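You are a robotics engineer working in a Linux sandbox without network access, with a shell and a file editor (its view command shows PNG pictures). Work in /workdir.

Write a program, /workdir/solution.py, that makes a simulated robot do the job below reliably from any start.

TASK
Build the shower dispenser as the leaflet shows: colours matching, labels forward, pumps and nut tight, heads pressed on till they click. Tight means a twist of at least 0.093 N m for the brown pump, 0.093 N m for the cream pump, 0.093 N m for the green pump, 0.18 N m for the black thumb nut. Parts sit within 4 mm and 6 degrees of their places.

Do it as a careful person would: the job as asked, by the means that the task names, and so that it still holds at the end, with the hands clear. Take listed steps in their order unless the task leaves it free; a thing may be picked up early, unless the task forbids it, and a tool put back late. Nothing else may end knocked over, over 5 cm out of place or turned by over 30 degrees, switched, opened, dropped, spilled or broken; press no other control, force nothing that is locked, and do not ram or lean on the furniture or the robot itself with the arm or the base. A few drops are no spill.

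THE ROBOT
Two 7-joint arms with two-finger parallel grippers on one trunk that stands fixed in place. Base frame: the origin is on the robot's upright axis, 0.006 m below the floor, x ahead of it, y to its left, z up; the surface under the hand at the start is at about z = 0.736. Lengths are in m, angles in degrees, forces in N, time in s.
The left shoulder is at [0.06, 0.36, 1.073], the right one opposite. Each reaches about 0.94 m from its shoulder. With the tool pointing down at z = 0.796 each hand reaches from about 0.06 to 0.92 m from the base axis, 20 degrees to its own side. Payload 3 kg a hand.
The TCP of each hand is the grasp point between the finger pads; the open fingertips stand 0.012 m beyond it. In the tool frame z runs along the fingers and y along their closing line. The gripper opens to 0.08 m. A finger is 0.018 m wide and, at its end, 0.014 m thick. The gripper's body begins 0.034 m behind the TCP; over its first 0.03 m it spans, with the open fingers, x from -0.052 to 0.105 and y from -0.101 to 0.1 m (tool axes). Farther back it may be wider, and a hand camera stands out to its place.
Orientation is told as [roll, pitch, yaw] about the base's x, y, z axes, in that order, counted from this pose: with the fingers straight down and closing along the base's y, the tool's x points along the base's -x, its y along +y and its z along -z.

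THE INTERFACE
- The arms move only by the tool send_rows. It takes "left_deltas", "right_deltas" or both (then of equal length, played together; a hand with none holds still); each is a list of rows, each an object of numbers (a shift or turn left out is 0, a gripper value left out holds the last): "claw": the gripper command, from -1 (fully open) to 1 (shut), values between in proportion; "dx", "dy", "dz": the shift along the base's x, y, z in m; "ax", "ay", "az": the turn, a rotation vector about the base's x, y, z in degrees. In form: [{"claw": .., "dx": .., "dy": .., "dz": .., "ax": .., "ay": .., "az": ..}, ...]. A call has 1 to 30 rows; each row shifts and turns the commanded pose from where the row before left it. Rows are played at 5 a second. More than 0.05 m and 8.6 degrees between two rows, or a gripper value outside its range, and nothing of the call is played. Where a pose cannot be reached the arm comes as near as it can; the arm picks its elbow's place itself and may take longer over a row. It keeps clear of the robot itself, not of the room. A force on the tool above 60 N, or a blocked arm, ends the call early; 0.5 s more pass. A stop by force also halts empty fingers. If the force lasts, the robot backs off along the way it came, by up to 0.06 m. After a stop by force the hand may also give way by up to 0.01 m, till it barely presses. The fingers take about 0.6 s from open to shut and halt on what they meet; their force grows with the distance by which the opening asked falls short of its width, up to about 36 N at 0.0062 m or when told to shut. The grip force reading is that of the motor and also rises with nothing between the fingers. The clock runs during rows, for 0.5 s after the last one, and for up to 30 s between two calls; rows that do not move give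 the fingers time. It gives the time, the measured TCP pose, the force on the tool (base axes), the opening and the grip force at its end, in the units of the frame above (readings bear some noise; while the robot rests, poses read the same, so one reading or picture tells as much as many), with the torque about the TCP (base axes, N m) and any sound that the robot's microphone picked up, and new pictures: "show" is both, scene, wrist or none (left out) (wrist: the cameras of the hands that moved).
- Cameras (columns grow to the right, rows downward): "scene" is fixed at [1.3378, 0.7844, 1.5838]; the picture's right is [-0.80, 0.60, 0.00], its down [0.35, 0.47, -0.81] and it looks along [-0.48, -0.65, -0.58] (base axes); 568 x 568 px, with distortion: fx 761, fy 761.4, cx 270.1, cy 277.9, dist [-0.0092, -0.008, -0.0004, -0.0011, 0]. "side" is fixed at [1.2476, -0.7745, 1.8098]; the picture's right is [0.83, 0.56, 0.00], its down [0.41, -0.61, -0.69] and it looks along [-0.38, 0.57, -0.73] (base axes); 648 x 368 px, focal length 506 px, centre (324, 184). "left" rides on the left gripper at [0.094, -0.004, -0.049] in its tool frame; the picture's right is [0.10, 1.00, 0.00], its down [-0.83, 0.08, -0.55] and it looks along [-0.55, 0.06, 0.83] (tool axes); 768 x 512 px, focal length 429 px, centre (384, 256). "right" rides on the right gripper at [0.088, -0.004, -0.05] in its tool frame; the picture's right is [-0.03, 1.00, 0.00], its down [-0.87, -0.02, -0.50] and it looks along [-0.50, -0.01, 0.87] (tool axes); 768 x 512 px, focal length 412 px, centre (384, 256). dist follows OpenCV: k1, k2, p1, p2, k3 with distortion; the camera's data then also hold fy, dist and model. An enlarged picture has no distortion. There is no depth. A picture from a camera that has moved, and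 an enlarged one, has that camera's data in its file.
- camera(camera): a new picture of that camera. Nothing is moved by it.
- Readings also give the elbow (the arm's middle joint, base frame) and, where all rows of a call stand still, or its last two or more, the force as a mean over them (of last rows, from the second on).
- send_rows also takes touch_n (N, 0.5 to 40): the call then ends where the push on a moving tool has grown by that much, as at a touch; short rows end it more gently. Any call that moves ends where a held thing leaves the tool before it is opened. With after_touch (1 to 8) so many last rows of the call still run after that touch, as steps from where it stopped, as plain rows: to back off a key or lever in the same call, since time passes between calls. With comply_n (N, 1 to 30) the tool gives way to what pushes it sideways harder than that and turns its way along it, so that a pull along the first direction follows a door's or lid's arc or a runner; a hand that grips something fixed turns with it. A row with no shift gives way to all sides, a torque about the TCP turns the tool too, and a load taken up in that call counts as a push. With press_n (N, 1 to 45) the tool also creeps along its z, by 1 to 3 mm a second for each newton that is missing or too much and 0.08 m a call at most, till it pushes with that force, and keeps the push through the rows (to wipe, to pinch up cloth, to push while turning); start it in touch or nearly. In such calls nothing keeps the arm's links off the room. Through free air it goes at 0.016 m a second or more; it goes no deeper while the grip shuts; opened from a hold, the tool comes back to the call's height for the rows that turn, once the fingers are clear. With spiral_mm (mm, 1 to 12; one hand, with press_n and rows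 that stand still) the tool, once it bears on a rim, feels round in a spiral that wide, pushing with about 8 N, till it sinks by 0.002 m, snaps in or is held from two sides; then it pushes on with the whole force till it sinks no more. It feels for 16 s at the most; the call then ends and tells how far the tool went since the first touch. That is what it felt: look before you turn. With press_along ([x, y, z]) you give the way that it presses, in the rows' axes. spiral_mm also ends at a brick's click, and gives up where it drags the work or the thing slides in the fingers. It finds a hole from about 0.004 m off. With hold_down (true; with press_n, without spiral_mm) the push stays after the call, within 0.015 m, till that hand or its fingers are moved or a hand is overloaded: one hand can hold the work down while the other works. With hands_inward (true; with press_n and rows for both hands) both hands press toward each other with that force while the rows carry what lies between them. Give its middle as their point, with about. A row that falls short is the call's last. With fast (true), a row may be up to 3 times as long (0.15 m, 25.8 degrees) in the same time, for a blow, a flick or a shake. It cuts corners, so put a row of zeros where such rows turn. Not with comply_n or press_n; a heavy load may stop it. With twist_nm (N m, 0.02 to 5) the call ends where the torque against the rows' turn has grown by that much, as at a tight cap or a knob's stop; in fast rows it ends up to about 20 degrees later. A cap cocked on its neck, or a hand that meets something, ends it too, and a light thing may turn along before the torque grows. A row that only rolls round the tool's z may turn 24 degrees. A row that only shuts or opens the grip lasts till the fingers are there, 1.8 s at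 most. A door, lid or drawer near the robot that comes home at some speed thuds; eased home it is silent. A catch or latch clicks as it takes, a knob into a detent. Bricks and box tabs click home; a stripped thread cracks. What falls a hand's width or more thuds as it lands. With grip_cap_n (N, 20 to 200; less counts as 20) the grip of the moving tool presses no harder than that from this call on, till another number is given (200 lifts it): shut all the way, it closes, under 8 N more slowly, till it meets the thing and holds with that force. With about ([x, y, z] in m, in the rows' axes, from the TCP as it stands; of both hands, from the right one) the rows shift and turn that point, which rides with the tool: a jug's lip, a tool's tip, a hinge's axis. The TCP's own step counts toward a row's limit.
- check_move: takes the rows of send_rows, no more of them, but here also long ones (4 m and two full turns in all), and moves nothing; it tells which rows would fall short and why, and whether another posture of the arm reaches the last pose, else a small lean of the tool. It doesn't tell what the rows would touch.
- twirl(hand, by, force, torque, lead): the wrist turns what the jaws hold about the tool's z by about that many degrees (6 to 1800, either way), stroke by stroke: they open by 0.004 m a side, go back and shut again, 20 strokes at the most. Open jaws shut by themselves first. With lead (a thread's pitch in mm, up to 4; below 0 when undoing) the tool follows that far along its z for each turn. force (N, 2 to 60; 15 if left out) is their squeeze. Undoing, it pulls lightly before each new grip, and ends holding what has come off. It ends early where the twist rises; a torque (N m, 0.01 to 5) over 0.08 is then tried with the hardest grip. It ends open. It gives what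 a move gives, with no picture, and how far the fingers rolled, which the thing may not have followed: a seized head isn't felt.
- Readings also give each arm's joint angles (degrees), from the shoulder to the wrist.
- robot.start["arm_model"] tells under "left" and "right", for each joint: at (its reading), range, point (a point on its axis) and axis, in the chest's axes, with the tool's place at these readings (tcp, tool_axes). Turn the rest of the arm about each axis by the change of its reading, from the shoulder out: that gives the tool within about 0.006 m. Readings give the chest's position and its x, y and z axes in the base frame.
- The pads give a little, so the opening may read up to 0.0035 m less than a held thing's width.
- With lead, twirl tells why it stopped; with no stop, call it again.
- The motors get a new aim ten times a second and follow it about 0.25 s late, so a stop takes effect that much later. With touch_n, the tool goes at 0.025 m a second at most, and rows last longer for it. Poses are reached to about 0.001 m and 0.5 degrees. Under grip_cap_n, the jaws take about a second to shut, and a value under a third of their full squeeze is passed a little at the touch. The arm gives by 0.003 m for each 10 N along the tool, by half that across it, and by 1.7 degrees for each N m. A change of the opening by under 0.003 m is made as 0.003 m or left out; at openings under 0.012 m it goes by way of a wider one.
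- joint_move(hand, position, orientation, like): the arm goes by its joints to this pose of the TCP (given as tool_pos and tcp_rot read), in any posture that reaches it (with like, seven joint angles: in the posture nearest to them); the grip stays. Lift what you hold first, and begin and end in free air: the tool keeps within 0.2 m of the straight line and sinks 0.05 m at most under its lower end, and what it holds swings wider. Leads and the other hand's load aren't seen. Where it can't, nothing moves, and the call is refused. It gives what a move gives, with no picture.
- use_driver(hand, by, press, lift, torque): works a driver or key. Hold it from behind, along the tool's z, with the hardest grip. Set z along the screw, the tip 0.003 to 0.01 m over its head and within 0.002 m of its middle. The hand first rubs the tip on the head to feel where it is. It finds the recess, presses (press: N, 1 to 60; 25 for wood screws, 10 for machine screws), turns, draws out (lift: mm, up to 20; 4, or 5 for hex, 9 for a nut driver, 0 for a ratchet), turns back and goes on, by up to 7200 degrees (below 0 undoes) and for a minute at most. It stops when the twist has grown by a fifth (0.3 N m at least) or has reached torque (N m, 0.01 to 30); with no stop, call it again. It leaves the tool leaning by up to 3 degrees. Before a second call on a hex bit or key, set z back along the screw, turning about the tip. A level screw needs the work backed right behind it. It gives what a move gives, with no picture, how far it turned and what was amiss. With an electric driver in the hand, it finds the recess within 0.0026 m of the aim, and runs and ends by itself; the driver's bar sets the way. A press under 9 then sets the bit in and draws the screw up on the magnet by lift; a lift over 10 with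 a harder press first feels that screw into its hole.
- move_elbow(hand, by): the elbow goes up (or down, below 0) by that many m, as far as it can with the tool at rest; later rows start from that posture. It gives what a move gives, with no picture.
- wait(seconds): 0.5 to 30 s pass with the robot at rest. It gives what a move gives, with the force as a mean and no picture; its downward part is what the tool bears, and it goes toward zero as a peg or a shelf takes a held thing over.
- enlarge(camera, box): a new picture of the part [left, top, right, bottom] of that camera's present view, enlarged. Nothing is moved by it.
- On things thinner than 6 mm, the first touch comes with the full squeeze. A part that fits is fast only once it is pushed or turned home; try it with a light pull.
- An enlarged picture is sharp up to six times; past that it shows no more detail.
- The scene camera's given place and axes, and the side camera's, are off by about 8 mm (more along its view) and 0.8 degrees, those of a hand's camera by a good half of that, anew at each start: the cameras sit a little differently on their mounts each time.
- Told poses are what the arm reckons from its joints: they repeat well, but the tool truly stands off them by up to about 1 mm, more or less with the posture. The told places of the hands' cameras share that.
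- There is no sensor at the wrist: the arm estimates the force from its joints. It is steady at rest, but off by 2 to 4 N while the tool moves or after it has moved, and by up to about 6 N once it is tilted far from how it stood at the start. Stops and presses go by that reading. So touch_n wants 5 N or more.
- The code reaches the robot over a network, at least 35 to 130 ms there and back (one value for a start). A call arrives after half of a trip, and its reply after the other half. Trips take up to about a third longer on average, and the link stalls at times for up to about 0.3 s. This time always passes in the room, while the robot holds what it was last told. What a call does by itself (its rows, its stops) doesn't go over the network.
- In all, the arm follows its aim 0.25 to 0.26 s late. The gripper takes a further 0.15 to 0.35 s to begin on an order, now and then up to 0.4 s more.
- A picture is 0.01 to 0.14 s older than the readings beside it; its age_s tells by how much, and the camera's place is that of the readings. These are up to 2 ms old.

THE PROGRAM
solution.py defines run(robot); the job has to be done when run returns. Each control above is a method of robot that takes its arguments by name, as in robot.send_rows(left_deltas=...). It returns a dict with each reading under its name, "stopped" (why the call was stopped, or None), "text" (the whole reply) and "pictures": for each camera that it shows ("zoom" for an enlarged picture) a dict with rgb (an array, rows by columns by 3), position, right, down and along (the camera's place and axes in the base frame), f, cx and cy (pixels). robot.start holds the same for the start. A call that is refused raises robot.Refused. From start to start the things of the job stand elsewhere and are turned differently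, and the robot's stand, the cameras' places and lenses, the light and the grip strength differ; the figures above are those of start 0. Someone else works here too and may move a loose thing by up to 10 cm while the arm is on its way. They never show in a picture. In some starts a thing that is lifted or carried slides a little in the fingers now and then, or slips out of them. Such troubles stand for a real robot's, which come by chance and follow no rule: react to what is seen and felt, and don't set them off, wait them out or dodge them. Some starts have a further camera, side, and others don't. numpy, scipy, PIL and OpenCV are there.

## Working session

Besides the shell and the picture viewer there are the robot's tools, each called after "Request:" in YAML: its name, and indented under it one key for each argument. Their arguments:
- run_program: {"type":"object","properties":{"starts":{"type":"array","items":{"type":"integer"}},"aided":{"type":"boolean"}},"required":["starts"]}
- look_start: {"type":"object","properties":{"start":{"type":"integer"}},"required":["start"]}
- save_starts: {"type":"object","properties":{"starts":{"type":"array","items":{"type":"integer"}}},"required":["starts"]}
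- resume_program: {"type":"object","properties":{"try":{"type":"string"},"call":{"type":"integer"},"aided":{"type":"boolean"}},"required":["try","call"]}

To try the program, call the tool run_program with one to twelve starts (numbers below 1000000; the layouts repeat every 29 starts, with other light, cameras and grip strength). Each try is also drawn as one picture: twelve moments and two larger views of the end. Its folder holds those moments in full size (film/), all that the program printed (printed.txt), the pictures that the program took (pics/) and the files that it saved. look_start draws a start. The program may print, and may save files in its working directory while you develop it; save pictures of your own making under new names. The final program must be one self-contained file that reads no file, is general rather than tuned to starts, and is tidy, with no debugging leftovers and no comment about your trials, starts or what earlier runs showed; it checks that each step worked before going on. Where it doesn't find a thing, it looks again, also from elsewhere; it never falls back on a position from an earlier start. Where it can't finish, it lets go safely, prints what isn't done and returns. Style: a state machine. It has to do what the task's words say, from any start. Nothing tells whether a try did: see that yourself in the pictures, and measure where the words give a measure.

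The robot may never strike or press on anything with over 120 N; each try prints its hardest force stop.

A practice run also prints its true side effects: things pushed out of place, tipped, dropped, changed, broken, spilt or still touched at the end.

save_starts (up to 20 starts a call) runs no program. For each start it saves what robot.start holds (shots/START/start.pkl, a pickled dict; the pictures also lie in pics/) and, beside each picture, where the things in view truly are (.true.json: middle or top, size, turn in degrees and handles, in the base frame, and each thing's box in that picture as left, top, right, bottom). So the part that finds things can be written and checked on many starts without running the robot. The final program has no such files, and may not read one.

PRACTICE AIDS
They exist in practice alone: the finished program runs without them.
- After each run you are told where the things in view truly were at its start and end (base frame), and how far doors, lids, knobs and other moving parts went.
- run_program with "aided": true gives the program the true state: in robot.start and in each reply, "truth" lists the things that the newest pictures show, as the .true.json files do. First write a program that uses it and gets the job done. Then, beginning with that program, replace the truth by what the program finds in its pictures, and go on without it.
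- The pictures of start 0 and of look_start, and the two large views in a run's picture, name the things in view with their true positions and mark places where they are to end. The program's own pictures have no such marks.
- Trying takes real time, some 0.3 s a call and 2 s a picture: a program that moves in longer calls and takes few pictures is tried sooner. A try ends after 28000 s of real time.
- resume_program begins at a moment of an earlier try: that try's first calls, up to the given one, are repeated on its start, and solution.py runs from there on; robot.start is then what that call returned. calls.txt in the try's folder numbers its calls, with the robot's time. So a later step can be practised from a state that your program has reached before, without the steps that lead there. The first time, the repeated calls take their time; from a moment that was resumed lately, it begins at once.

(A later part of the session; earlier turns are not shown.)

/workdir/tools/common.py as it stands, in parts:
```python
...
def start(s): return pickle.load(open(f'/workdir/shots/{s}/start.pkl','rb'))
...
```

Request:
run_program:
  starts: [1015,1016,1017,1018,1019,1020,1021,1022]

```text
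start 1015: the program ran to its end; ended at 2034 s after 931 calls; force stops 0; side effects: none; picture: runs/044_start1015/film.png
truly, at the start (base frame, m): brown dispenser bottle middle [0.706, -0.245, 0.791], turned 164.0 degrees; cream dispenser bottle middle [0.666, -0.429, 0.766], turned -164.0 degrees; green dispenser bottle middle [0.763, -0.188, 0.791], turned -144.0 degrees; lock plate middle [0.885, -0.047, 0.753], turned -122.0 degrees; brown pump middle [0.797, 0.068, 0.758], turned -59.0 degrees; cream pump middle [0.581, 0.054, 0.751], turned 37.0 degrees; green pump middle [0.6, 0.195, 0.758], turned -56.0 degrees; black thumb nut middle [0.88, 0.155, 0.744], turned -157.0 degrees; brown pump head middle [0.71, 0.221, 0.754], turned -96.0 degrees; cream pump head middle [0.724, 0.287, 0.754], turned -102.0 degrees; green pump head middle [0.727, 0.145, 0.754], turned 70.0 degrees; shower dispenser leaflet middle [0.452, -0.058, 0.86], turned 96.0 degrees; dispenser holder middle [0.709, -0.029, 0.805], turned 96.0 degrees; dispenser work board middle [0.739, -0.026, 0.775], turned 96.0 degrees
truly, at the end (base frame, m): brown dispenser bottle middle [0.728, -0.091, 0.798], turned 97.0 degrees; cream dispenser bottle middle [0.721, -0.029, 0.798], turned 96.0 degrees; green dispenser bottle middle [0.715, 0.032, 0.798], turned 96.0 degrees; lock plate middle [0.704, -0.031, 0.858], turned 96.0 degrees; brown pump middle [0.728, -0.091, 0.821], turned 125.0 degrees; cream pump middle [0.721, -0.029, 0.821], turned -51.0 degrees; green pump middle [0.715, 0.032, 0.821], turned -165.0 degrees; black thumb nut middle [0.675, -0.035, 0.86], turned 172.0 degrees; brown pump head middle [0.741, -0.089, 0.876], turned 97.0 degrees;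 cream pump head middle [0.734, -0.028, 0.876], turned 98.0 degrees; green pump head middle [0.728, 0.033, 0.876], turned 95.0 degrees
Trouble: the black nut slipped out of the fingers
Trouble: the fingers did not get the brown head
Trouble: the fingers did not get the brown head
The dispenser is built.

start 1016: the program ran to its end; ended at 1940 s after 850 calls; force stops 0; side effects: none; picture: runs/044_start1016/film.png
truly, at the start (base frame, m): brown dispenser bottle middle [0.654, -0.174, 0.791], turned -39.0 degrees; cream dispenser bottle middle [0.738, -0.399, 0.782], turned 109.0 degrees; green dispenser bottle middle [0.65, -0.252, 0.791], turned 155.0 degrees; lock plate middle [0.898, -0.101, 0.75], turned 177.0 degrees; brown pump middle [0.565, 0.224, 0.76], turned -175.0 degrees; cream pump middle [0.544, 0.138, 0.752], turned -47.0 degrees; green pump middle [0.637, 0.229, 0.76], turned 102.0 degrees; black thumb nut middle [0.842, 0.208, 0.744], turned -146.0 degrees; brown pump head middle [0.511, 0.273, 0.746], turned -67.0 degrees; cream pump head middle [0.732, 0.11, 0.754], turned 75.0 degrees; green pump head middle [0.758, 0.013, 0.754], turned 144.0 degrees; shower dispenser leaflet middle [0.413, -0.036, 0.869], turned 94.0 degrees; dispenser holder middle [0.672, -0.016, 0.805], turned 94.0 degrees; dispenser work board middle [0.702, -0.014, 0.775], turned 94.0 degrees
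truly, at the end (base frame, m): brown dispenser bottle middle [0.689, -0.076, 0.798], turned 94.0 degrees; cream dispenser bottle middle [0.684, -0.016, 0.798], turned 94.0 degrees; green dispenser bottle middle [0.68, 0.045, 0.798], turned 94.0 degrees; lock plate middle [0.667, -0.017, 0.857], turned 94.0 degrees; brown pump middle [0.689, -0.076, 0.821], turned -131.0 degrees; cream pump middle [0.684, -0.016, 0.821], turned -84.0 degrees; green pump middle [0.68, 0.045, 0.821], turned 117.0 degrees; black thumb nut middle [0.638, -0.019, 0.86], turned 62.0 degrees; brown pump head middle [0.702, -0.075, 0.875], turned 95.0 degrees; cream pump head middle [0.697, -0.015, 0.875], turned 94.0 degrees; green pump head middle [0.693, 0.046, 0.875], turned 94.0 degrees
The dispenser is built.

start 1017: the program ran to its end; ended at 1692 s after 719 calls; force stops 0; side effects: none; picture: runs/044_start1017/film.png
truly, at the start (base frame, m): brown dispenser bottle middle [0.643, -0.194, 0.787], turned 156.0 degrees; cream dispenser bottle middle [0.535, -0.391, 0.782], turned 119.0 degrees; green dispenser bottle middle [0.562, -0.295, 0.787], turned -111.0 degrees; lock plate middle [0.751, -0.239, 0.747], turned 39.0 degrees; brown pump middle [0.573, 0.265, 0.753], turned -57.0 degrees; cream pump middle [0.678, 0.156, 0.753], turned -67.0 degrees; green pump middle [0.701, 0.238, 0.753], turned -91.0 degrees; black thumb nut middle [0.774, 0.134, 0.746], turned 16.0 degrees; brown pump head middle [0.814, 0.069, 0.748], turned 105.0 degrees; cream pump head middle [0.549, 0.059, 0.748], turned -120.0 degrees; green pump head middle [0.764, 0.038, 0.748], turned 166.0 degrees; shower dispenser leaflet middle [0.379, 0.047, 0.853], turned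 87.0 degrees; dispenser holder middle [0.65, -0.001, 0.801], turned 87.0 degrees; dispenser work board middle [0.681, -0.002, 0.77], turned 87.0 degrees; blue pyjama top middle [0.586, -0.557, 0.765], its own corners (two of the hem, then the upper outer ends) [[0.585, -0.477, 0.735], [0.589, -0.55, 0.735], [0.485, -0.602, 0.735], [0.665, -0.505, 0.735]], the middle of its top edge [0.559, -0.64, 0.739], 21% lying open; pyjama basket middle [0.576, -0.553, 0.771], turned 177.0 degrees
truly, at the end (base frame, m): brown dispenser bottle middle [0.657, -0.067, 0.794], turned 87.0 degrees; cream dispenser bottle middle [0.66, -0.002, 0.794], turned 86.0 degrees; green dispenser bottle middle [0.665, 0.063, 0.794], turned 87.0 degrees; lock plate middle [0.641, 0.0, 0.856], turned 86.0 degrees; brown pump middle [0.657, -0.067, 0.818], turned 167.0 degrees; cream pump middle [0.66, -0.002, 0.818], turned -166.0 degrees; green pump middle [0.665, 0.063, 0.818], turned 4.0 degrees; black thumb nut middle [0.612, 0.001, 0.859], turned -37.0 degrees; brown pump head middle [0.67, -0.068, 0.875], turned 87.0 degrees; cream pump head middle [0.674, -0.003, 0.875], turned 87.0 degrees; green pump head middle [0.678, 0.063, 0.875], turned 87.0 degrees
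Trouble: the steel plate slipped out of the fingers
The dispenser is built.

start 1018: the program ran to its end; ended at 1785 s after 758 calls; force stops 0; side effects: none; picture: runs/044_start1018/film.png
truly, at the start (base frame, m): brown dispenser bottle middle [0.834, 0.269, 0.781], turned 104.0 degrees; cream dispenser bottle middle [0.815, 0.073, 0.781], turned -78.0 degrees; green dispenser bottle middle [0.826, 0.169, 0.781], turned 68.0 degrees; lock plate middle [0.556, 0.025, 0.74], turned -178.0 degrees; brown pump middle [0.77, -0.308, 0.748], turned 17.0 degrees; cream pump middle [0.675, -0.227, 0.748], turned -54.0 degrees; green pump middle [0.77, -0.372, 0.748], turned -19.0 degrees; black thumb nut middle [0.562, -0.275, 0.74], turned 37.0 degrees; brown pump head middle [0.549, -0.164, 0.742], turned -157.0 degrees; cream pump head middle [0.573, -0.099, 0.742], turned -148.0 degrees; green pump head middle [0.825, -0.058, 0.742], turned 180.0 degrees; dispenser work board middle [0.686, -0.057, 0.764], turned -97.0 degrees; dispenser holder middle [0.718, -0.06, 0.796], turned -97.0 degrees
truly, at the end (base frame, m): brown dispenser bottle middle [0.715, 0.007, 0.789], turned -98.0 degrees; cream dispenser bottle middle [0.707, -0.059, 0.789], turned -97.0 degrees; green dispenser bottle middle [0.699, -0.124, 0.789], turned -98.0 degrees; lock plate middle [0.725, -0.061, 0.852], turned -97.0 degrees; brown pump middle [0.715, 0.007, 0.813], turned 132.0 degrees; cream pump middle [0.707, -0.059, 0.813], turned 96.0 degrees; green pump middle [0.699, -0.124, 0.813], turned -170.0 degrees; black thumb nut middle [0.756, -0.065, 0.854], turned 131.0 degrees; brown pump head middle [0.701, 0.008, 0.871], turned -97.0 degrees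; cream pump head middle [0.693, -0.057, 0.871], turned -97.0 degrees; green pump head middle [0.685, -0.122, 0.871], turned -97.0 degrees
The dispenser is built.

start 1019: the program ran to its end; ended at 1967 s after 857 calls; force stops 0; side effects: none; picture: runs/044_start1019/film.png
truly, at the start (base frame, m): brown dispenser bottle middle [0.647, -0.243, 0.771], turned 150.0 degrees; cream dispenser bottle middle [0.824, -0.355, 0.78], turned 41.0 degrees; green dispenser bottle middle [0.768, -0.123, 0.785], turned 94.0 degrees; lock plate middle [0.895, -0.214, 0.745], turned -79.0 degrees; brown pump middle [0.78, 0.222, 0.751], turned 39.0 degrees; cream pump middle [0.57, 0.206, 0.742], turned -158.0 degrees; green pump middle [0.846, 0.179, 0.751], turned -140.0 degrees; black thumb nut middle [0.816, 0.346, 0.745], turned -164.0 degrees; brown pump head middle [0.567, 0.282, 0.739], turned -77.0 degrees; cream pump head middle [0.841, 0.074, 0.747], turned -3.0 degrees; green pump head middle [0.647, -0.1, 0.74], turned -165.0 degrees; shower dispenser leaflet middle [0.499, -0.019, 0.863], turned 101.0 degrees; dispenser holder middle [0.753, 0.03, 0.799], turned 101.0 degrees; blue pyjama top middle [0.819, -0.526, 0.764], its own corners (two of the hem, then the upper outer ends) [[0.8, -0.449, 0.733], [0.822, -0.518, 0.733], [0.732, -0.593, 0.733], [0.885, -0.457, 0.733]], the middle of its top edge [0.813, -0.613, 0.737], 21% lying open; pyjama basket middle [0.81, -0.524, 0.769], turned -169.0 degrees; dispenser work board middle [0.784, 0.036, 0.769], turned 101.0 degrees
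truly, at the end (base frame, m): brown dispenser bottle middle [0.777, -0.032, 0.792], turned 101.0 degrees; cream dispenser bottle middle [0.764, 0.031, 0.792], turned 101.0 degrees; green dispenser bottle middle [0.753, 0.095, 0.792], turned 100.0 degrees; lock plate middle [0.746, 0.028, 0.854], turned 101.0 degrees; brown pump middle [0.777, -0.032, 0.816], turned 45.0 degrees; cream pump middle [0.764, 0.031, 0.816], turned 44.0 degrees; green pump middle [0.753, 0.095, 0.816], turned 6.0 degrees; black thumb nut middle [0.717, 0.023, 0.857], turned -73.0 degrees; brown pump head middle [0.791, -0.03, 0.873], turned 100.0 degrees; cream pump head middle [0.778, 0.034, 0.873], turned 101.0 degrees; green pump head middle [0.766, 0.097, 0.873], turned 101.0 degrees
The dispenser is built.

start 1020: the program ran to its end; ended at 1912 s after 869 calls; force stops 0; side effects: none; picture: runs/044_start1020/film.png
truly, at the start (base frame, m): brown dispenser bottle middle [0.78, 0.292, 0.79], turned -169.0 degrees; cream dispenser bottle middle [0.859, 0.361, 0.756], turned -97.0 degrees; green dispenser bottle middle [0.705, 0.221, 0.79], turned -50.0 degrees; lock plate middle [0.58, 0.342, 0.75], turned 123.0 degrees; brown pump middle [0.626, -0.026, 0.757], turned -37.0 degrees; cream pump middle [0.8, 0.06, 0.757], turned 8.0 degrees; green pump middle [0.56, -0.115, 0.757], turned -30.0 degrees; black thumb nut middle [0.594, -0.26, 0.749], turned -43.0 degrees; brown pump head middle [0.727, -0.251, 0.751], turned 179.0 degrees; cream pump head middle [0.86, -0.158, 0.744], turned -177.0 degrees; green pump head middle [0.688, -0.196, 0.751], turned 23.0 degrees; dispenser holder middle [0.701, 0.05, 0.804], turned -82.0 degrees; dispenser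 work board middle [0.67, 0.046, 0.773], turned -82.0 degrees
truly, at the end (base frame, m): brown dispenser bottle middle [0.661, 0.109, 0.797], turned -85.0 degrees; cream dispenser bottle middle [0.667, 0.045, 0.797], turned -86.0 degrees; green dispenser bottle middle [0.674, -0.02, 0.797], turned -84.0 degrees; lock plate middle [0.686, 0.047, 0.86], turned -85.0 degrees; brown pump middle [0.661, 0.109, 0.822], turned -113.0 degrees; cream pump middle [0.667, 0.045, 0.822], turned 134.0 degrees; green pump middle [0.674, -0.02, 0.822], turned -97.0 degrees; black thumb nut middle [0.716, 0.049, 0.862], turned 79.0 degrees; brown pump head middle [0.647, 0.108, 0.879], turned -85.0 degrees; cream pump head middle [0.653, 0.043, 0.879], turned -84.0 degrees; green pump head middle [0.661, -0.021, 0.879], turned -85.0 degrees
The dispenser is built.

start 1021: the program ran to its end; ended at 1798 s after 785 calls; force stops 0; side effects: none; picture: runs/044_start1021/film.png
truly, at the start (base frame, m): brown dispenser bottle middle [0.525, -0.437, 0.783], turned -153.0 degrees; cream dispenser bottle middle [0.621, -0.529, 0.783], turned 92.0 degrees; green dispenser bottle middle [0.572, -0.346, 0.783], turned 49.0 degrees; lock plate middle [0.809, -0.317, 0.743], turned 73.0 degrees; brown pump middle [0.647, 0.055, 0.75], turned -100.0 degrees; cream pump middle [0.599, -0.068, 0.75], turned 10.0 degrees; green pump middle [0.85, -0.152, 0.75], turned -97.0 degrees; black thumb nut middle [0.895, -0.09, 0.742], turned 152.0 degrees; brown pump head middle [0.768, 0.098, 0.744], turned -109.0 degrees; cream pump head middle [0.726, -0.029, 0.744], turned -53.0 degrees; green pump head middle [0.807, -0.1, 0.744], turned -52.0 degrees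; shower dispenser leaflet middle [0.443, -0.126, 0.867], turned 75.0 degrees; dispenser holder middle [0.693, -0.192, 0.798], turned 75.0 degrees; dispenser work board middle [0.724, -0.2, 0.767], turned 75.0 degrees
truly, at the end (base frame, m): brown dispenser bottle middle [0.67, -0.251, 0.791], turned 77.0 degrees; cream dispenser bottle middle [0.684, -0.186, 0.791], turned 77.0 degrees; green dispenser bottle middle [0.697, -0.122, 0.791], turned 78.0 degrees; lock plate middle [0.665, -0.183, 0.854], turned 79.0 degrees; brown pump middle [0.67, -0.251, 0.816], turned -67.0 degrees; cream pump middle [0.684, -0.186, 0.816], turned -16.0 degrees; green pump middle [0.697, -0.122, 0.816], turned -21.0 degrees; black thumb nut middle [0.635, -0.177, 0.857], turned 136.0 degrees; brown pump head middle [0.684, -0.254, 0.873], turned 79.0 degrees; cream pump head middle [0.698, -0.189, 0.873], turned 78.0 degrees; green pump head middle [0.71, -0.125, 0.873], turned 79.0 degrees
The dispenser is built.

start 1022: the program ran to its end; ended at 1941 s after 921 calls; force stops 0; side effects: none; picture: runs/044_start1022/film.png
truly, at the start (base frame, m): brown dispenser bottle middle [0.608, -0.099, 0.775], turned -77.0 degrees; cream dispenser bottle middle [0.718, -0.485, 0.767], turned 111.0 degrees; green dispenser bottle middle [0.719, -0.326, 0.775], turned 97.0 degrees; lock plate middle [0.881, -0.173, 0.737], turned 72.0 degrees; brown pump middle [0.535, 0.184, 0.734], turned -130.0 degrees; cream pump middle [0.7, -0.223, 0.743], turned -93.0 degrees; green pump middle [0.64, 0.208, 0.743], turned -72.0 degrees; black thumb nut middle [0.826, 0.135, 0.737], turned -83.0 degrees; brown pump head middle [0.724, 0.214, 0.739],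 turned 178.0 degrees; cream pump head middle [0.823, 0.023, 0.739], turned -63.0 degrees; green pump head middle [0.673, 0.086, 0.739], turned -166.0 degrees; shower dispenser leaflet middle [0.471, -0.159, 0.849], turned 101.0 degrees; dispenser holder middle [0.71, -0.079, 0.789], turned 101.0 degrees; dispenser work board middle [0.739, -0.074, 0.76], turned 101.0 degrees
truly, at the end (base frame, m): brown dispenser bottle middle [0.733, -0.138, 0.782], turned 100.0 degrees; cream dispenser bottle middle [0.722, -0.077, 0.782], turned 100.0 degrees; green dispenser bottle middle [0.711, -0.016, 0.783], turned 101.0 degrees; lock plate middle [0.703, -0.08, 0.842], turned 100.0 degrees; brown pump middle [0.733, -0.138, 0.805], turned -86.0 degrees; cream pump middle [0.722, -0.077, 0.805], turned -162.0 degrees; green pump middle [0.711, -0.015, 0.806], turned 15.0 degrees; black thumb nut middle [0.676, -0.086, 0.844], turned -126.0 degrees; brown pump head middle [0.746, -0.136, 0.86], turned 99.0 degrees; cream pump head middle [0.735, -0.074, 0.86], turned 100.0 degrees; green pump head middle [0.724, -0.012, 0.86], turned 101.0 degrees
Trouble: the green pump does not go into its place
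Trouble: the green pump does not go into its place
The dispenser is built.
```

```bash
cd /workdir; ls runs/044_start1020; cat runs/044_start1020/printed.txt | head -20; head -c 1500 runs/044_start1020/calls.txt; cat tools/lg.py; cat dev/hist.py; du -sh runs; df -h /workdir | tail -1
```

```text
calls.txt
film
film.png
pics
printed.txt
solution.py
The dispenser is built.
1 1.4 s send_rows
2 2.7 s send_rows
3 4.8 s joint_move
4 7.4 s joint_move
5 10.2 s joint_move
6 10.3 s camera
7 11.8 s joint_move
8 11.8 s camera
9 15.2 s joint_move
10 17.9 s joint_move
11 17.9 s camera
12 19.4 s joint_move
13 19.5 s camera
14 23.0 s joint_move
15 25.7 s joint_move
16 25.7 s camera
17 27.2 s joint_move
18 27.2 s camera
19 30.0 s joint_move
20 33.5 s joint_move
21 33.6 s camera
22 35.0 s joint_move
23 35.0 s camera
24 37.5 s joint_move
25 39.9 s joint_move
26 44.3 s joint_move
27 46.5 s joint_move
28 46.6 s camera
29 49.1 s joint_move
30 49.2 s camera
31 51.4 s joint_move
32 53.0 s joint_move
33 55.2 s joint_move
34 55.3 s camera
35 57.0 s joint_move
36 57.1 s camera
37 59.8 s joint_move
38 92.1 s joint_move
39 93.8 s joint_move
40 93.8 s camera
41 97.3 s joint_move
42 97.4 s camera
43 104.1 s send_rows
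44 106.4 s joint_move
45 108.7 s joint_move
46 110.4 s joint_move
47 112.1 s joint_move
48 113.0 s send_rows
49 113.1 s camera
50 115.7 s send_rows
51 117.5 s send_rows
52 118.5 s send_rows
53 121.0 s send_rows
54 121.1 s camera
55 125.2 s joint_move
56 126.0 s joint_move
57 127.1 s joint_move
58 127.9 s joint_move
59 128.8 s joint_move
60 130.4 s joint_move
61 131.3 s joint_move
62 132.3 s joint_move
63 133.1 s joint_move
64 134.1 s joint_move
65 135.0 s joint_move
66 136.0 s joint_move
67 137.0 s joint_move
68 138.0 s joint_move
69 139.0 s joint_move
70 140.0 s joint_move
71 140.9 s joint_move
72 140.9 s camera
73 142.4 s send_rows
74 149.1 s send_rows
75 15# compact view of a run's log: lg.py RUN [from [to]] ; -v shows calls
import sys,glob,re
a=[x for x in sys.argv[1:] if x[0]!='-']; L=open(sorted(glob.glob(f'/workdir/runs/*{a[0]}'))[-1]+'/log.txt').read().splitlines()
lo,hi=(int(a[1]) if len(a)>1 else 1),(int(a[2]) if len(a)>2 else 9999); k=0; cur=''; out=[]; q='-q' in sys.argv
for l in L:
    m=re.match(r'\[(\d+)\] (\w+) (.*) t=(\d+)',l)
    if m: k=int(m[1]); cur=f'{k} {m[2][:5]} {m[3][:1]}{m[3].split()[-1][:2] if m[3] else ""}'; st=m[2]; pecks=0; continue
    if not lo<=k<=hi: continue
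    if l.startswith('   #'):
        pecks+='touch_n: 6' in l
        if '-v' in sys.argv or re.search('heard|left the tool|60 N|blocked',l) and not(st=='PRESS' and 'click' in l and q): out.append(f'{k} '+re.sub(r'send_ | Tz \S+|\| $','',l.strip())[:170])
    elif l.startswith('    ='):
        t=re.sub(r' cpu [0-9]$|True |holder err.*?\] \S+' if '-h' not in sys.argv else ' cpu [0-9]$','',l[5:]).strip(); t=re.sub(r'\s+',' ',t)
        if st=='INSERT': t+=f' pecks {pecks}'
        if t and not(q and st not in('PLAN','INSERT','SCREW','PUSH','SEARCH') and 'LOST' not in t): out.append(cur+' '+t)
    else: out.append(f'{k} '+l[:170])
print('\n'.join(out))
# hist.py RUN NAME: true pose changes of a thing over the run
import sys,pickle,glob,numpy as np
sys.path[:0]=['/workdir/src']
d=sorted(glob.glob(f'/workdir/runs/*{sys.argv[1]}'))[-1]; st,sn,sh=pickle.load(open(d+'/snaps.pkl','rb'))
for name in sys.argv[2:]:
    last=None; print(name)
    for s in sh:
        t=s['truth'].get(name)
        if not t: continue
        c=np.r_[np.array(t['centre'])*1e3,t['yaw'],t.get('tilt') or 0]
        if last is None or np.abs(c-last).max()>1.5: print('  k',s['k'],sn[s['k']][0],sn[s['k']][1] and sn[s['k']][1]['part'],'n',s['n'],c); last=c
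6.6G	runs
/dev/vda        252G  8.5G   73G  11% /
```

View /workdir/runs/044_start1020/film.png

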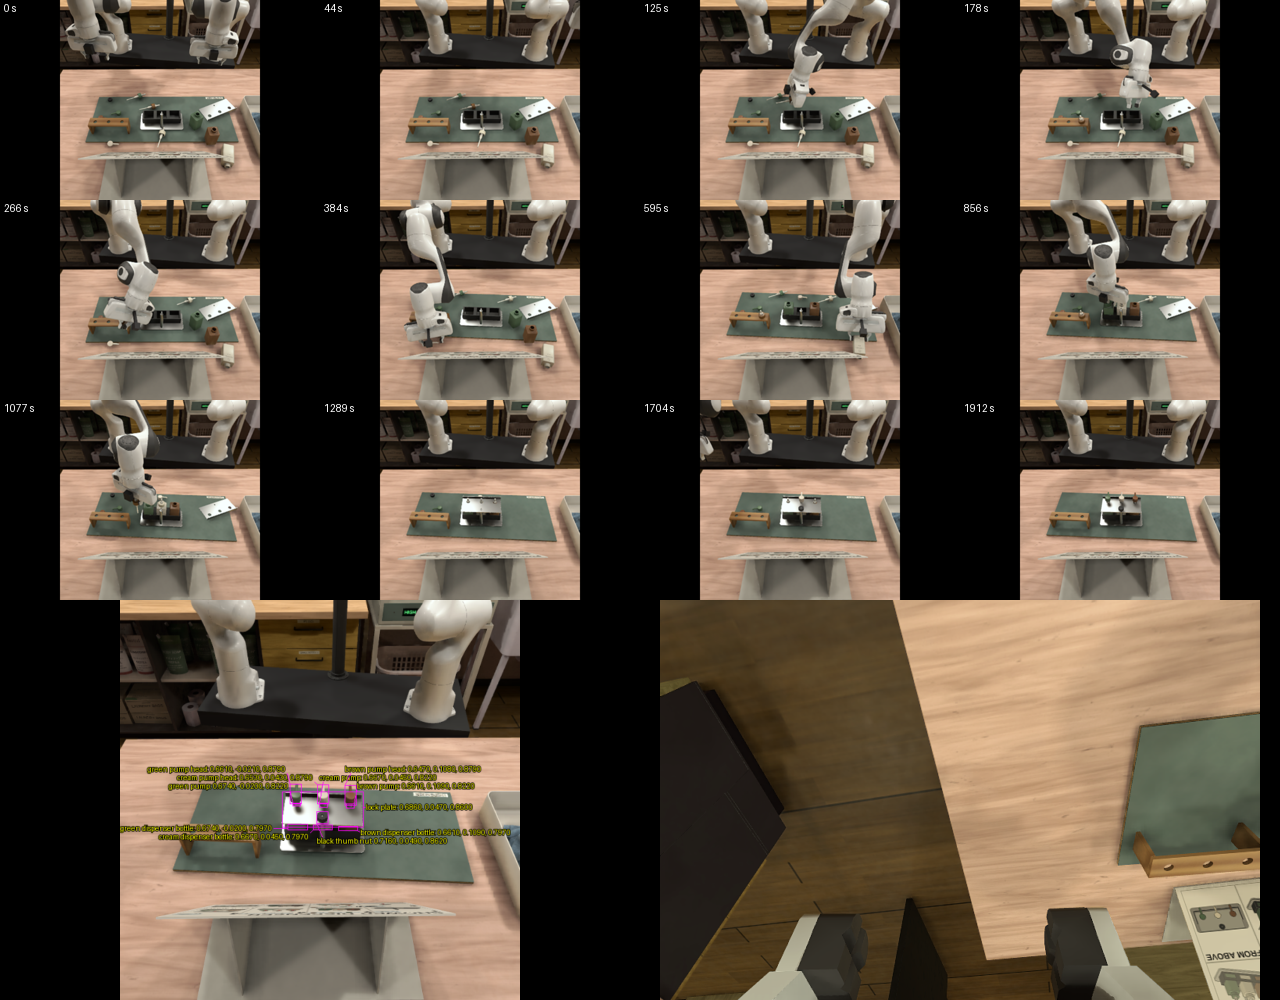

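```bash
cd /workdir; for r in 044_start1020 044_start1021; do python - $r <<'EOF'
import sys,re
L=[l.split() for l in open(f'/workdir/runs/{sys.argv[1]}/calls.txt')]
s=''.join({'send_rows':'r','joint_move':'j','camera':'C','twirl':'T','wait':'w','enlarge':'E','check_move':'k'}.get(l[3],'?') for l in L)
for m in re.finditer(r'(?:[jr]{1,4}C){8,}',s): print(sys.argv[1],m.start(),L[m.start()][1],m.group())
EOF
done; ls runs/044_start1021/film
```

```text
044_start1020 1 2.7 rjjjCjCjjCjCjjCjCjjCjCjjjjCjCjjjCjCjjjCjC
044_start1020 134 281.2 rjjjCjCjjCjCjjCjCjjCjCjjjjCjCjjjCjCjjjCjjCjjrCrrrrC
044_start1020 262 528.4 rrrjCjjCjCjjCjCjjCjjCjjCjrCrrrrC
044_start1020 493 1037.1 rrrjCjCjjCjjjjCjrCrrrrCjjjjCjCjC
044_start1021 3 6.2 jjjjCjCjjCjCjjjCjCjjCjCjjjjCjjCjjjCjCjjjCjC
044_start1021 52 155.6 rrrjCjCjjCjCjjjCjCjjCjCjjjjCjjCjjCjCjjjCjCrjrCrrrrC
00_0s.png
01_38s.png
02_105s.png
03_169s.png
04_258s.png
05_364s.png
06_505s.png
07_749s.png
08_1103s.png
09_1331s.png
10_1564s.png
11_1798s.png
```

View /workdir/runs/044_start1021/film.png

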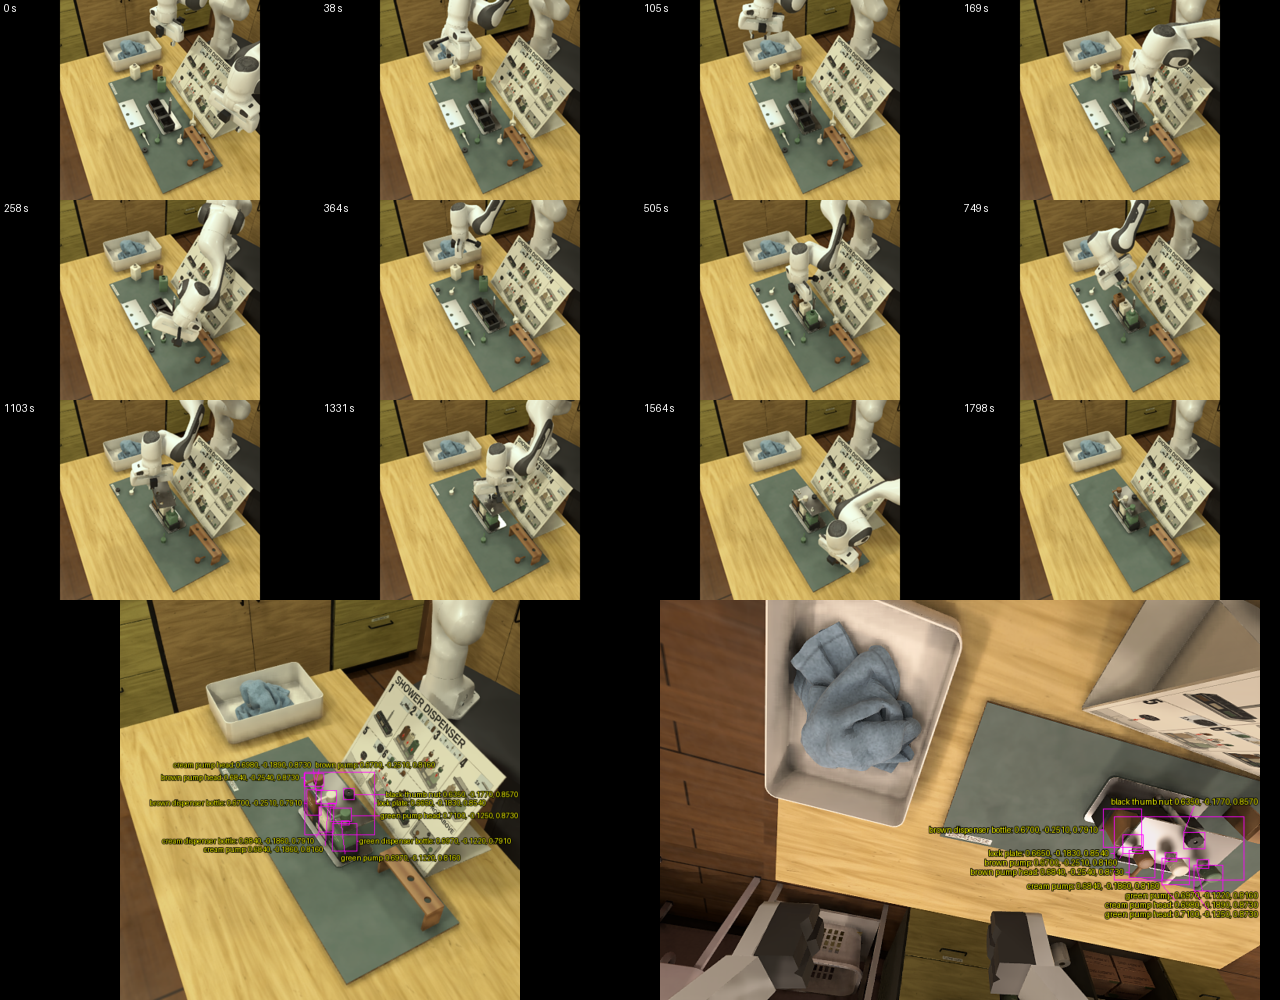

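Request:
run_program:
  starts: [1023,1024,1025,1026,1027,1028,1029,1030]

```text
start 1023: the program ran to its end; ended at 1668 s after 713 calls; force stops 0; side effects: none; picture: runs/045_start1023/film.png
truly, at the start (base frame, m): brown dispenser bottle middle [0.767, 0.29, 0.779], turned 114.0 degrees; cream dispenser bottle middle [0.788, -0.044, 0.779], turned 45.0 degrees; green dispenser bottle middle [0.725, 0.208, 0.779], turned 55.0 degrees; lock plate middle [0.6, 0.263, 0.739], turned 91.0 degrees; brown pump middle [0.568, -0.064, 0.746], turned -69.0 degrees; cream pump middle [0.622, -0.189, 0.746], turned 59.0 degrees; green pump middle [0.595, -0.325, 0.746], turned -24.0 degrees; black thumb nut middle [0.533, -0.219, 0.739], turned -1.0 degrees; brown pump head middle [0.785, -0.123, 0.74], turned 95.0 degrees; cream pump head middle [0.656, -0.3, 0.74], turned 105.0 degrees; green pump head middle [0.76, -0.321, 0.74], turned 124.0 degrees; dispenser holder middle [0.685, -0.036, 0.794], turned -94.0 degrees; dispenser work board middle [0.653, -0.033, 0.763], turned -94.0 degrees
truly, at the end (base frame, m): brown dispenser bottle middle [0.679, 0.031, 0.787], turned -94.0 degrees; cream dispenser bottle middle [0.674, -0.035, 0.787], turned -95.0 degrees; green dispenser bottle middle [0.67, -0.101, 0.787], turned -94.0 degrees; lock plate middle [0.694, -0.036, 0.85], turned -95.0 degrees; brown pump middle [0.679, 0.031, 0.812], turned 97.0 degrees; cream pump middle [0.674, -0.035, 0.812], turned -108.0 degrees; green pump middle [0.67, -0.101, 0.812], turned -69.0 degrees; black thumb nut middle [0.724, -0.038, 0.853], turned -51.0 degrees; brown pump head middle [0.665, 0.032, 0.869], turned -94.0 degrees;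 cream pump head middle [0.66, -0.034, 0.869], turned -95.0 degrees; green pump head middle [0.656, -0.1, 0.869], turned -93.0 degrees
Trouble: the fingers did not get the steel plate
The dispenser is built.

start 1024: the program ran to its end; ended at 1682 s after 729 calls; force stops 0; side effects: none; picture: runs/045_start1024/film.png
truly, at the start (base frame, m): brown dispenser bottle middle [0.644, -0.394, 0.792], turned 63.0 degrees; cream dispenser bottle middle [0.639, -0.518, 0.792], turned 25.0 degrees; green dispenser bottle middle [0.601, -0.33, 0.792], turned -76.0 degrees; lock plate middle [0.783, -0.483, 0.753], turned -15.0 degrees; brown pump middle [0.748, 0.073, 0.761], turned 151.0 degrees; cream pump middle [0.66, 0.007, 0.761], turned 169.0 degrees; green pump middle [0.629, 0.136, 0.805], turned 87.0 degrees; black thumb nut middle [0.81, 0.084, 0.753], turned -103.0 degrees; brown pump head middle [0.85, -0.12, 0.747], turned -73.0 degrees; cream pump head middle [0.563, 0.146, 0.754], turned 128.0 degrees; green pump head middle [0.732, 0.011, 0.755], turned -86.0 degrees; shower dispenser leaflet middle [0.427, -0.172, 0.879], turned 91.0 degrees; dispenser holder middle [0.675, -0.169, 0.807], turned 89.0 degrees; dispenser work board middle [0.706, -0.17, 0.776], turned 89.0 degrees
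truly, at the end (base frame, m): brown dispenser bottle middle [0.684, -0.233, 0.8], turned 88.0 degrees; cream dispenser bottle middle [0.686, -0.17, 0.8], turned 86.0 degrees; green dispenser bottle middle [0.688, -0.107, 0.8], turned 88.0 degrees; lock plate middle [0.668, -0.169, 0.861], turned 87.0 degrees; brown pump middle [0.684, -0.233, 0.823], turned -126.0 degrees; cream pump middle [0.686, -0.17, 0.823], turned -155.0 degrees; green pump middle [0.688, -0.107, 0.823], turned 31.0 degrees; black thumb nut middle [0.638, -0.169, 0.863], turned 144.0 degrees; brown pump head middle [0.698, -0.233, 0.879], turned 89.0 degrees; cream pump head middle [0.7, -0.17, 0.879], turned 88.0 degrees; green pump head middle [0.701, -0.107, 0.879], turned 88.0 degrees
The dispenser is built.

start 1025: the program ran to its end; ended at 1926 s after 820 calls; force stops 0; side effects: none; picture: runs/045_start1025/film.png
truly, at the start (base frame, m): brown dispenser bottle middle [0.561, -0.22, 0.783], turned -92.0 degrees; cream dispenser bottle middle [0.614, -0.454, 0.778], turned 8.0 degrees; green dispenser bottle middle [0.583, -0.338, 0.783], turned 20.0 degrees; lock plate middle [0.813, -0.2, 0.743], turned 114.0 degrees; brown pump middle [0.592, 0.17, 0.749], turned -27.0 degrees; cream pump middle [0.601, 0.024, 0.749], turned -5.0 degrees; green pump middle [0.782, -0.006, 0.749], turned -109.0 degrees; black thumb nut middle [0.795, 0.184, 0.743], turned -71.0 degrees; brown pump head middle [0.732, 0.213, 0.745], turned -141.0 degrees; cream pump head middle [0.855, 0.035, 0.746], turned -92.0 degrees; green pump head middle [0.695, 0.083, 0.745], turned 171.0 degrees; dispenser holder middle [0.665, -0.067, 0.798], turned 84.0 degrees;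 shower dispenser leaflet middle [0.406, 0.02, 0.858], turned 87.0 degrees; dispenser work board middle [0.696, -0.07, 0.767], turned 84.0 degrees
truly, at the end (base frame, m): brown dispenser bottle middle [0.671, -0.133, 0.791], turned 83.0 degrees; cream dispenser bottle middle [0.678, -0.068, 0.791], turned 84.0 degrees; green dispenser bottle middle [0.684, -0.004, 0.791], turned 84.0 degrees; lock plate middle [0.657, -0.067, 0.853], turned 84.0 degrees; brown pump middle [0.671, -0.133, 0.815], turned -49.0 degrees; cream pump middle [0.678, -0.068, 0.815], turned 42.0 degrees; green pump middle [0.684, -0.004, 0.815], turned -169.0 degrees; black thumb nut middle [0.628, -0.063, 0.855], turned 155.0 degrees; brown pump head middle [0.684, -0.135, 0.872], turned 82.0 degrees; cream pump head middle [0.691, -0.07, 0.872], turned 81.0 degrees; green pump head middle [0.698, -0.006, 0.872], turned 83.0 degrees
Trouble: the brown bottle slipped out of the fingers
Trouble: the fingers did not get the brown pump
The dispenser is built.

start 1026: the program ran to its end; ended at 1637 s after 729 calls; force stops 0; side effects: none; picture: runs/045_start1026/film.png
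truly, at the start (base frame, m): brown dispenser bottle middle [0.659, -0.3, 0.789], turned 130.0 degrees; cream dispenser bottle middle [0.719, -0.385, 0.789], turned 54.0 degrees; green dispenser bottle middle [0.655, -0.226, 0.789], turned 33.0 degrees; lock plate middle [0.836, -0.317, 0.749], turned 85.0 degrees; brown pump middle [0.862, 0.019, 0.755], turned -121.0 degrees; cream pump middle [0.591, -0.152, 0.748], turned 175.0 degrees; green pump middle [0.67, 0.18, 0.755], turned 147.0 degrees; black thumb nut middle [0.81, 0.205, 0.749], turned 177.0 degrees; brown pump head middle [0.56, 0.073, 0.751], turned -102.0 degrees; cream pump head middle [0.519, 0.196, 0.751], turned -35.0 degrees; green pump head middle [0.648, 0.253, 0.751], turned 57.0 degrees; shower dispenser leaflet middle [0.434, -0.099, 0.859], turned 101.0 degrees; dispenser holder middle [0.686, -0.051, 0.804], turned 101.0 degrees; dispenser work board middle [0.718, -0.045, 0.773], turned 101.0 degrees
truly, at the end (base frame, m): brown dispenser bottle middle [0.709, -0.114, 0.797], turned 100.0 degrees; cream dispenser bottle middle [0.697, -0.049, 0.797], turned 98.0 degrees; green dispenser bottle middle [0.686, 0.015, 0.797], turned 100.0 degrees; lock plate middle [0.678, -0.052, 0.86], turned 100.0 degrees; brown pump middle [0.709, -0.114, 0.822], turned 28.0 degrees; cream pump middle [0.697, -0.049, 0.822], turned 150.0 degrees; green pump middle [0.686, 0.015, 0.822], turned 45.0 degrees; black thumb nut middle [0.648, -0.058, 0.863], turned 78.0 degrees; brown pump head middle [0.722, -0.111, 0.879], turned 101.0 degrees; cream pump head middle [0.711, -0.046, 0.879], turned 100.0 degrees; green pump head middle [0.7, 0.018, 0.879], turned 100.0 degrees
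The dispenser is built.

start 1027: the program ran to its end; ended at 1715 s after 761 calls; force stops 0; side effects: none; picture: runs/045_start1027/film.png
truly, at the start (base frame, m): brown dispenser bottle middle [0.611, -0.245, 0.786], turned -169.0 degrees; cream dispenser bottle middle [0.646, -0.37, 0.786], turned 146.0 degrees; green dispenser bottle middle [0.644, -0.186, 0.786], turned -104.0 degrees; lock plate middle [0.802, -0.061, 0.749], turned -76.0 degrees; brown pump middle [0.796, 0.099, 0.754], turned -29.0 degrees; cream pump middle [0.54, -0.034, 0.755], turned -74.0 degrees; green pump middle [0.686, 0.238, 0.754], turned -101.0 degrees; black thumb nut middle [0.83, 0.172, 0.748], turned -154.0 degrees; brown pump head middle [0.713, 0.138, 0.75], turned 172.0 degrees; cream pump head middle [0.591, 0.185, 0.75], turned -22.0 degrees; green pump head middle [0.727, 0.263, 0.75], turned -107.0 degrees; shower dispenser leaflet middle [0.412, -0.01, 0.859], turned 85.0 degrees; dispenser holder middle [0.67, -0.033, 0.8], turned 85.0 degrees; dispenser work board middle [0.7, -0.035, 0.771], turned 85.0 degrees
truly, at the end (base frame, m): brown dispenser bottle middle [0.675, -0.096, 0.794], turned 85.0 degrees; cream dispenser bottle middle [0.681, -0.035, 0.794], turned 84.0 degrees; green dispenser bottle middle [0.686, 0.026, 0.794], turned 85.0 degrees; lock plate middle [0.663, -0.033, 0.853], turned 85.0 degrees; brown pump middle [0.675, -0.096, 0.817], turned -114.0 degrees; cream pump middle [0.681, -0.035, 0.817], turned -87.0 degrees; green pump middle [0.686, 0.026, 0.817], turned -63.0 degrees; black thumb nut middle [0.635, -0.03, 0.855], turned 24.0 degrees; brown pump head middle [0.688, -0.097, 0.871], turned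 85.0 degrees; cream pump head middle [0.694, -0.036, 0.871], turned 85.0 degrees; green pump head middle [0.699, 0.025, 0.871], turned 85.0 degrees
The dispenser is built.

start 1028: the program ran to its end; ended at 1887 s after 814 calls; force stops 0; side effects: none; picture: runs/045_start1028/film.png
truly, at the start (base frame, m): brown dispenser bottle middle [0.636, -0.302, 0.793], turned 46.0 degrees; cream dispenser bottle middle [0.496, -0.431, 0.785], turned -159.0 degrees; green dispenser bottle middle [0.71, -0.311, 0.793], turned 23.0 degrees; lock plate middle [0.89, -0.199, 0.753], turned -55.0 degrees; brown pump middle [0.769, 0.157, 0.763], turned -84.0 degrees; cream pump middle [0.559, 0.117, 0.753], turned -9.0 degrees; green pump middle [0.643, 0.221, 0.763], turned 43.0 degrees; black thumb nut middle [0.863, 0.142, 0.755], turned 117.0 degrees; brown pump head middle [0.802, 0.017, 0.757], turned 79.0 degrees; cream pump head middle [0.791, 0.217, 0.757], turned 117.0 degrees; green pump head middle [0.583, -0.084, 0.749], turned 155.0 degrees; blue pyjama top middle [0.595, -0.637, 0.775], its own corners (two of the hem, then the upper outer ends) [[0.6, -0.558, 0.745], [0.6, -0.631, 0.745], [0.492, -0.674, 0.744], [0.678, -0.592, 0.744]], the middle of its top edge [0.562, -0.718, 0.748], 21% lying open; shower dispenser leaflet middle [0.429, -0.062, 0.871], turned 83.0 degrees; dispenser holder middle [0.702, -0.088, 0.807], turned 83.0 degrees; pyjama basket middle [0.586, -0.633, 0.781], turned 173.0 degrees; dispenser work board middle [0.731, -0.091, 0.778], turned 83.0 degrees
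truly, at the end (base frame, m): brown dispenser bottle middle [0.706, -0.15, 0.8], turned 82.0 degrees; cream dispenser bottle middle [0.712, -0.089, 0.8], turned 83.0 degrees; green dispenser bottle middle [0.72, -0.028, 0.8], turned 82.0 degrees; lock plate middle [0.694, -0.087, 0.859], turned 83.0 degrees; brown pump middle [0.706, -0.15, 0.823], turned 7.0 degrees; cream pump middle [0.712, -0.089, 0.823], turned -103.0 degrees; green pump middle [0.72, -0.028, 0.823], turned 12.0 degrees; black thumb nut middle [0.667, -0.084, 0.861], turned -133.0 degrees; brown pump head middle [0.719, -0.152, 0.877], turned 83.0 degrees; cream pump head middle [0.725, -0.091, 0.877], turned 83.0 degrees; green pump head middle [0.733, -0.029, 0.877], turned 85.0 degrees
Trouble: the brown head is not where it was
Trouble: the green head slipped out of the fingers
Trouble: the fingers did not get the cream pump
Trouble: the steel plate slipped out of the fingers
The dispenser is built.

start 1029: the program ran to its end; ended at 1849 s after 844 calls; force stops 0; side effects: none; picture: runs/045_start1029/film.png
truly, at the start (base frame, m): brown dispenser bottle middle [0.619, -0.179, 0.778], turned -100.0 degrees; cream dispenser bottle middle [0.564, -0.349, 0.778], turned -104.0 degrees; green dispenser bottle middle [0.581, -0.243, 0.778], turned 163.0 degrees; lock plate middle [0.878, -0.053, 0.737], turned -62.0 degrees; brown pump middle [0.658, 0.246, 0.791], turned -122.0 degrees; cream pump middle [0.732, 0.171, 0.746], turned 106.0 degrees; green pump middle [0.537, 0.248, 0.735], turned 25.0 degrees; black thumb nut middle [0.858, 0.295, 0.738], turned 139.0 degrees; brown pump head middle [0.857, 0.094, 0.74], turned 70.0 degrees; cream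 pump head middle [0.733, 0.294, 0.74], turned -57.0 degrees; green pump head middle [0.614, 0.199, 0.74], turned 7.0 degrees; shower dispenser leaflet middle [0.433, -0.029, 0.849], turned 83.0 degrees; dispenser holder middle [0.69, -0.008, 0.793], turned 85.0 degrees; dispenser work board middle [0.722, -0.01, 0.762], turned 85.0 degrees
truly, at the end (base frame, m): brown dispenser bottle middle [0.697, -0.074, 0.786], turned 84.0 degrees; cream dispenser bottle middle [0.702, -0.009, 0.786], turned 84.0 degrees; green dispenser bottle middle [0.708, 0.055, 0.786], turned 86.0 degrees; lock plate middle [0.684, -0.007, 0.848], turned 85.0 degrees; brown pump middle [0.697, -0.074, 0.81], turned -52.0 degrees; cream pump middle [0.702, -0.009, 0.81], turned 129.0 degrees; green pump middle [0.708, 0.055, 0.81], turned -45.0 degrees; black thumb nut middle [0.653, -0.005, 0.851], turned 21.0 degrees; brown pump head middle [0.711, -0.075, 0.867], turned 85.0 degrees; cream pump head middle [0.716, -0.01, 0.867], turned 86.0 degrees; green pump head middle [0.722, 0.053, 0.867], turned 85.0 degrees
Trouble: the green pump does not go into its place
The dispenser is built.

start 1030: the program ran to its end; ended at 1664 s after 768 calls; force stops 0; side effects: none; picture: runs/045_start1030/film.png
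truly, at the start (base frame, m): brown dispenser bottle middle [0.491, -0.349, 0.749], turned -3.0 degrees; cream dispenser bottle middle [0.617, -0.45, 0.769], turned 3.0 degrees; green dispenser bottle middle [0.557, -0.138, 0.781], turned -102.0 degrees; lock plate middle [0.828, -0.222, 0.743], turned 157.0 degrees; brown pump middle [0.621, 0.181, 0.748], turned -63.0 degrees; cream pump middle [0.519, 0.101, 0.74], turned 142.0 degrees; green pump middle [0.584, 0.235, 0.793], turned -85.0 degrees; black thumb nut middle [0.793, 0.176, 0.742], turned 151.0 degrees; brown pump head middle [0.792, 0.085, 0.744], turned 130.0 degrees; cream pump head middle [0.756, -0.035, 0.744], turned -41.0 degrees; green pump head middle [0.659, 0.093, 0.744], turned 151.0 degrees; dispenser holder middle [0.649, -0.064, 0.795], turned 93.0 degrees; shower dispenser leaflet middle [0.37, 0.004, 0.854], turned 94.0 degrees; dispenser work board middle [0.679, -0.062, 0.765], turned 93.0 degrees
truly, at the end (base frame, m): brown dispenser bottle middle [0.662, -0.126, 0.789], turned 92.0 degrees; cream dispenser bottle middle [0.66, -0.064, 0.789], turned 92.0 degrees; green dispenser bottle middle [0.658, 0.0, 0.789], turned 91.0 degrees; lock plate middle [0.643, -0.063, 0.849], turned 91.0 degrees; brown pump middle [0.662, -0.126, 0.812], turned -22.0 degrees; cream pump middle [0.66, -0.064, 0.812], turned -150.0 degrees; green pump middle [0.658, 0.0, 0.812], turned -43.0 degrees; black thumb nut middle [0.613, -0.065, 0.851], turned -95.0 degrees; brown pump head middle [0.676, -0.125, 0.867], turned 93.0 degrees; cream pump head middle [0.673, -0.063, 0.867], turned 92.0 degrees; green pump head middle [0.671, 0.0, 0.867], turned 93.0 degrees
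Trouble: the brown bottle slipped out of the fingers
Trouble: the green head slipped out of the fingers
The dispenser is built.
```

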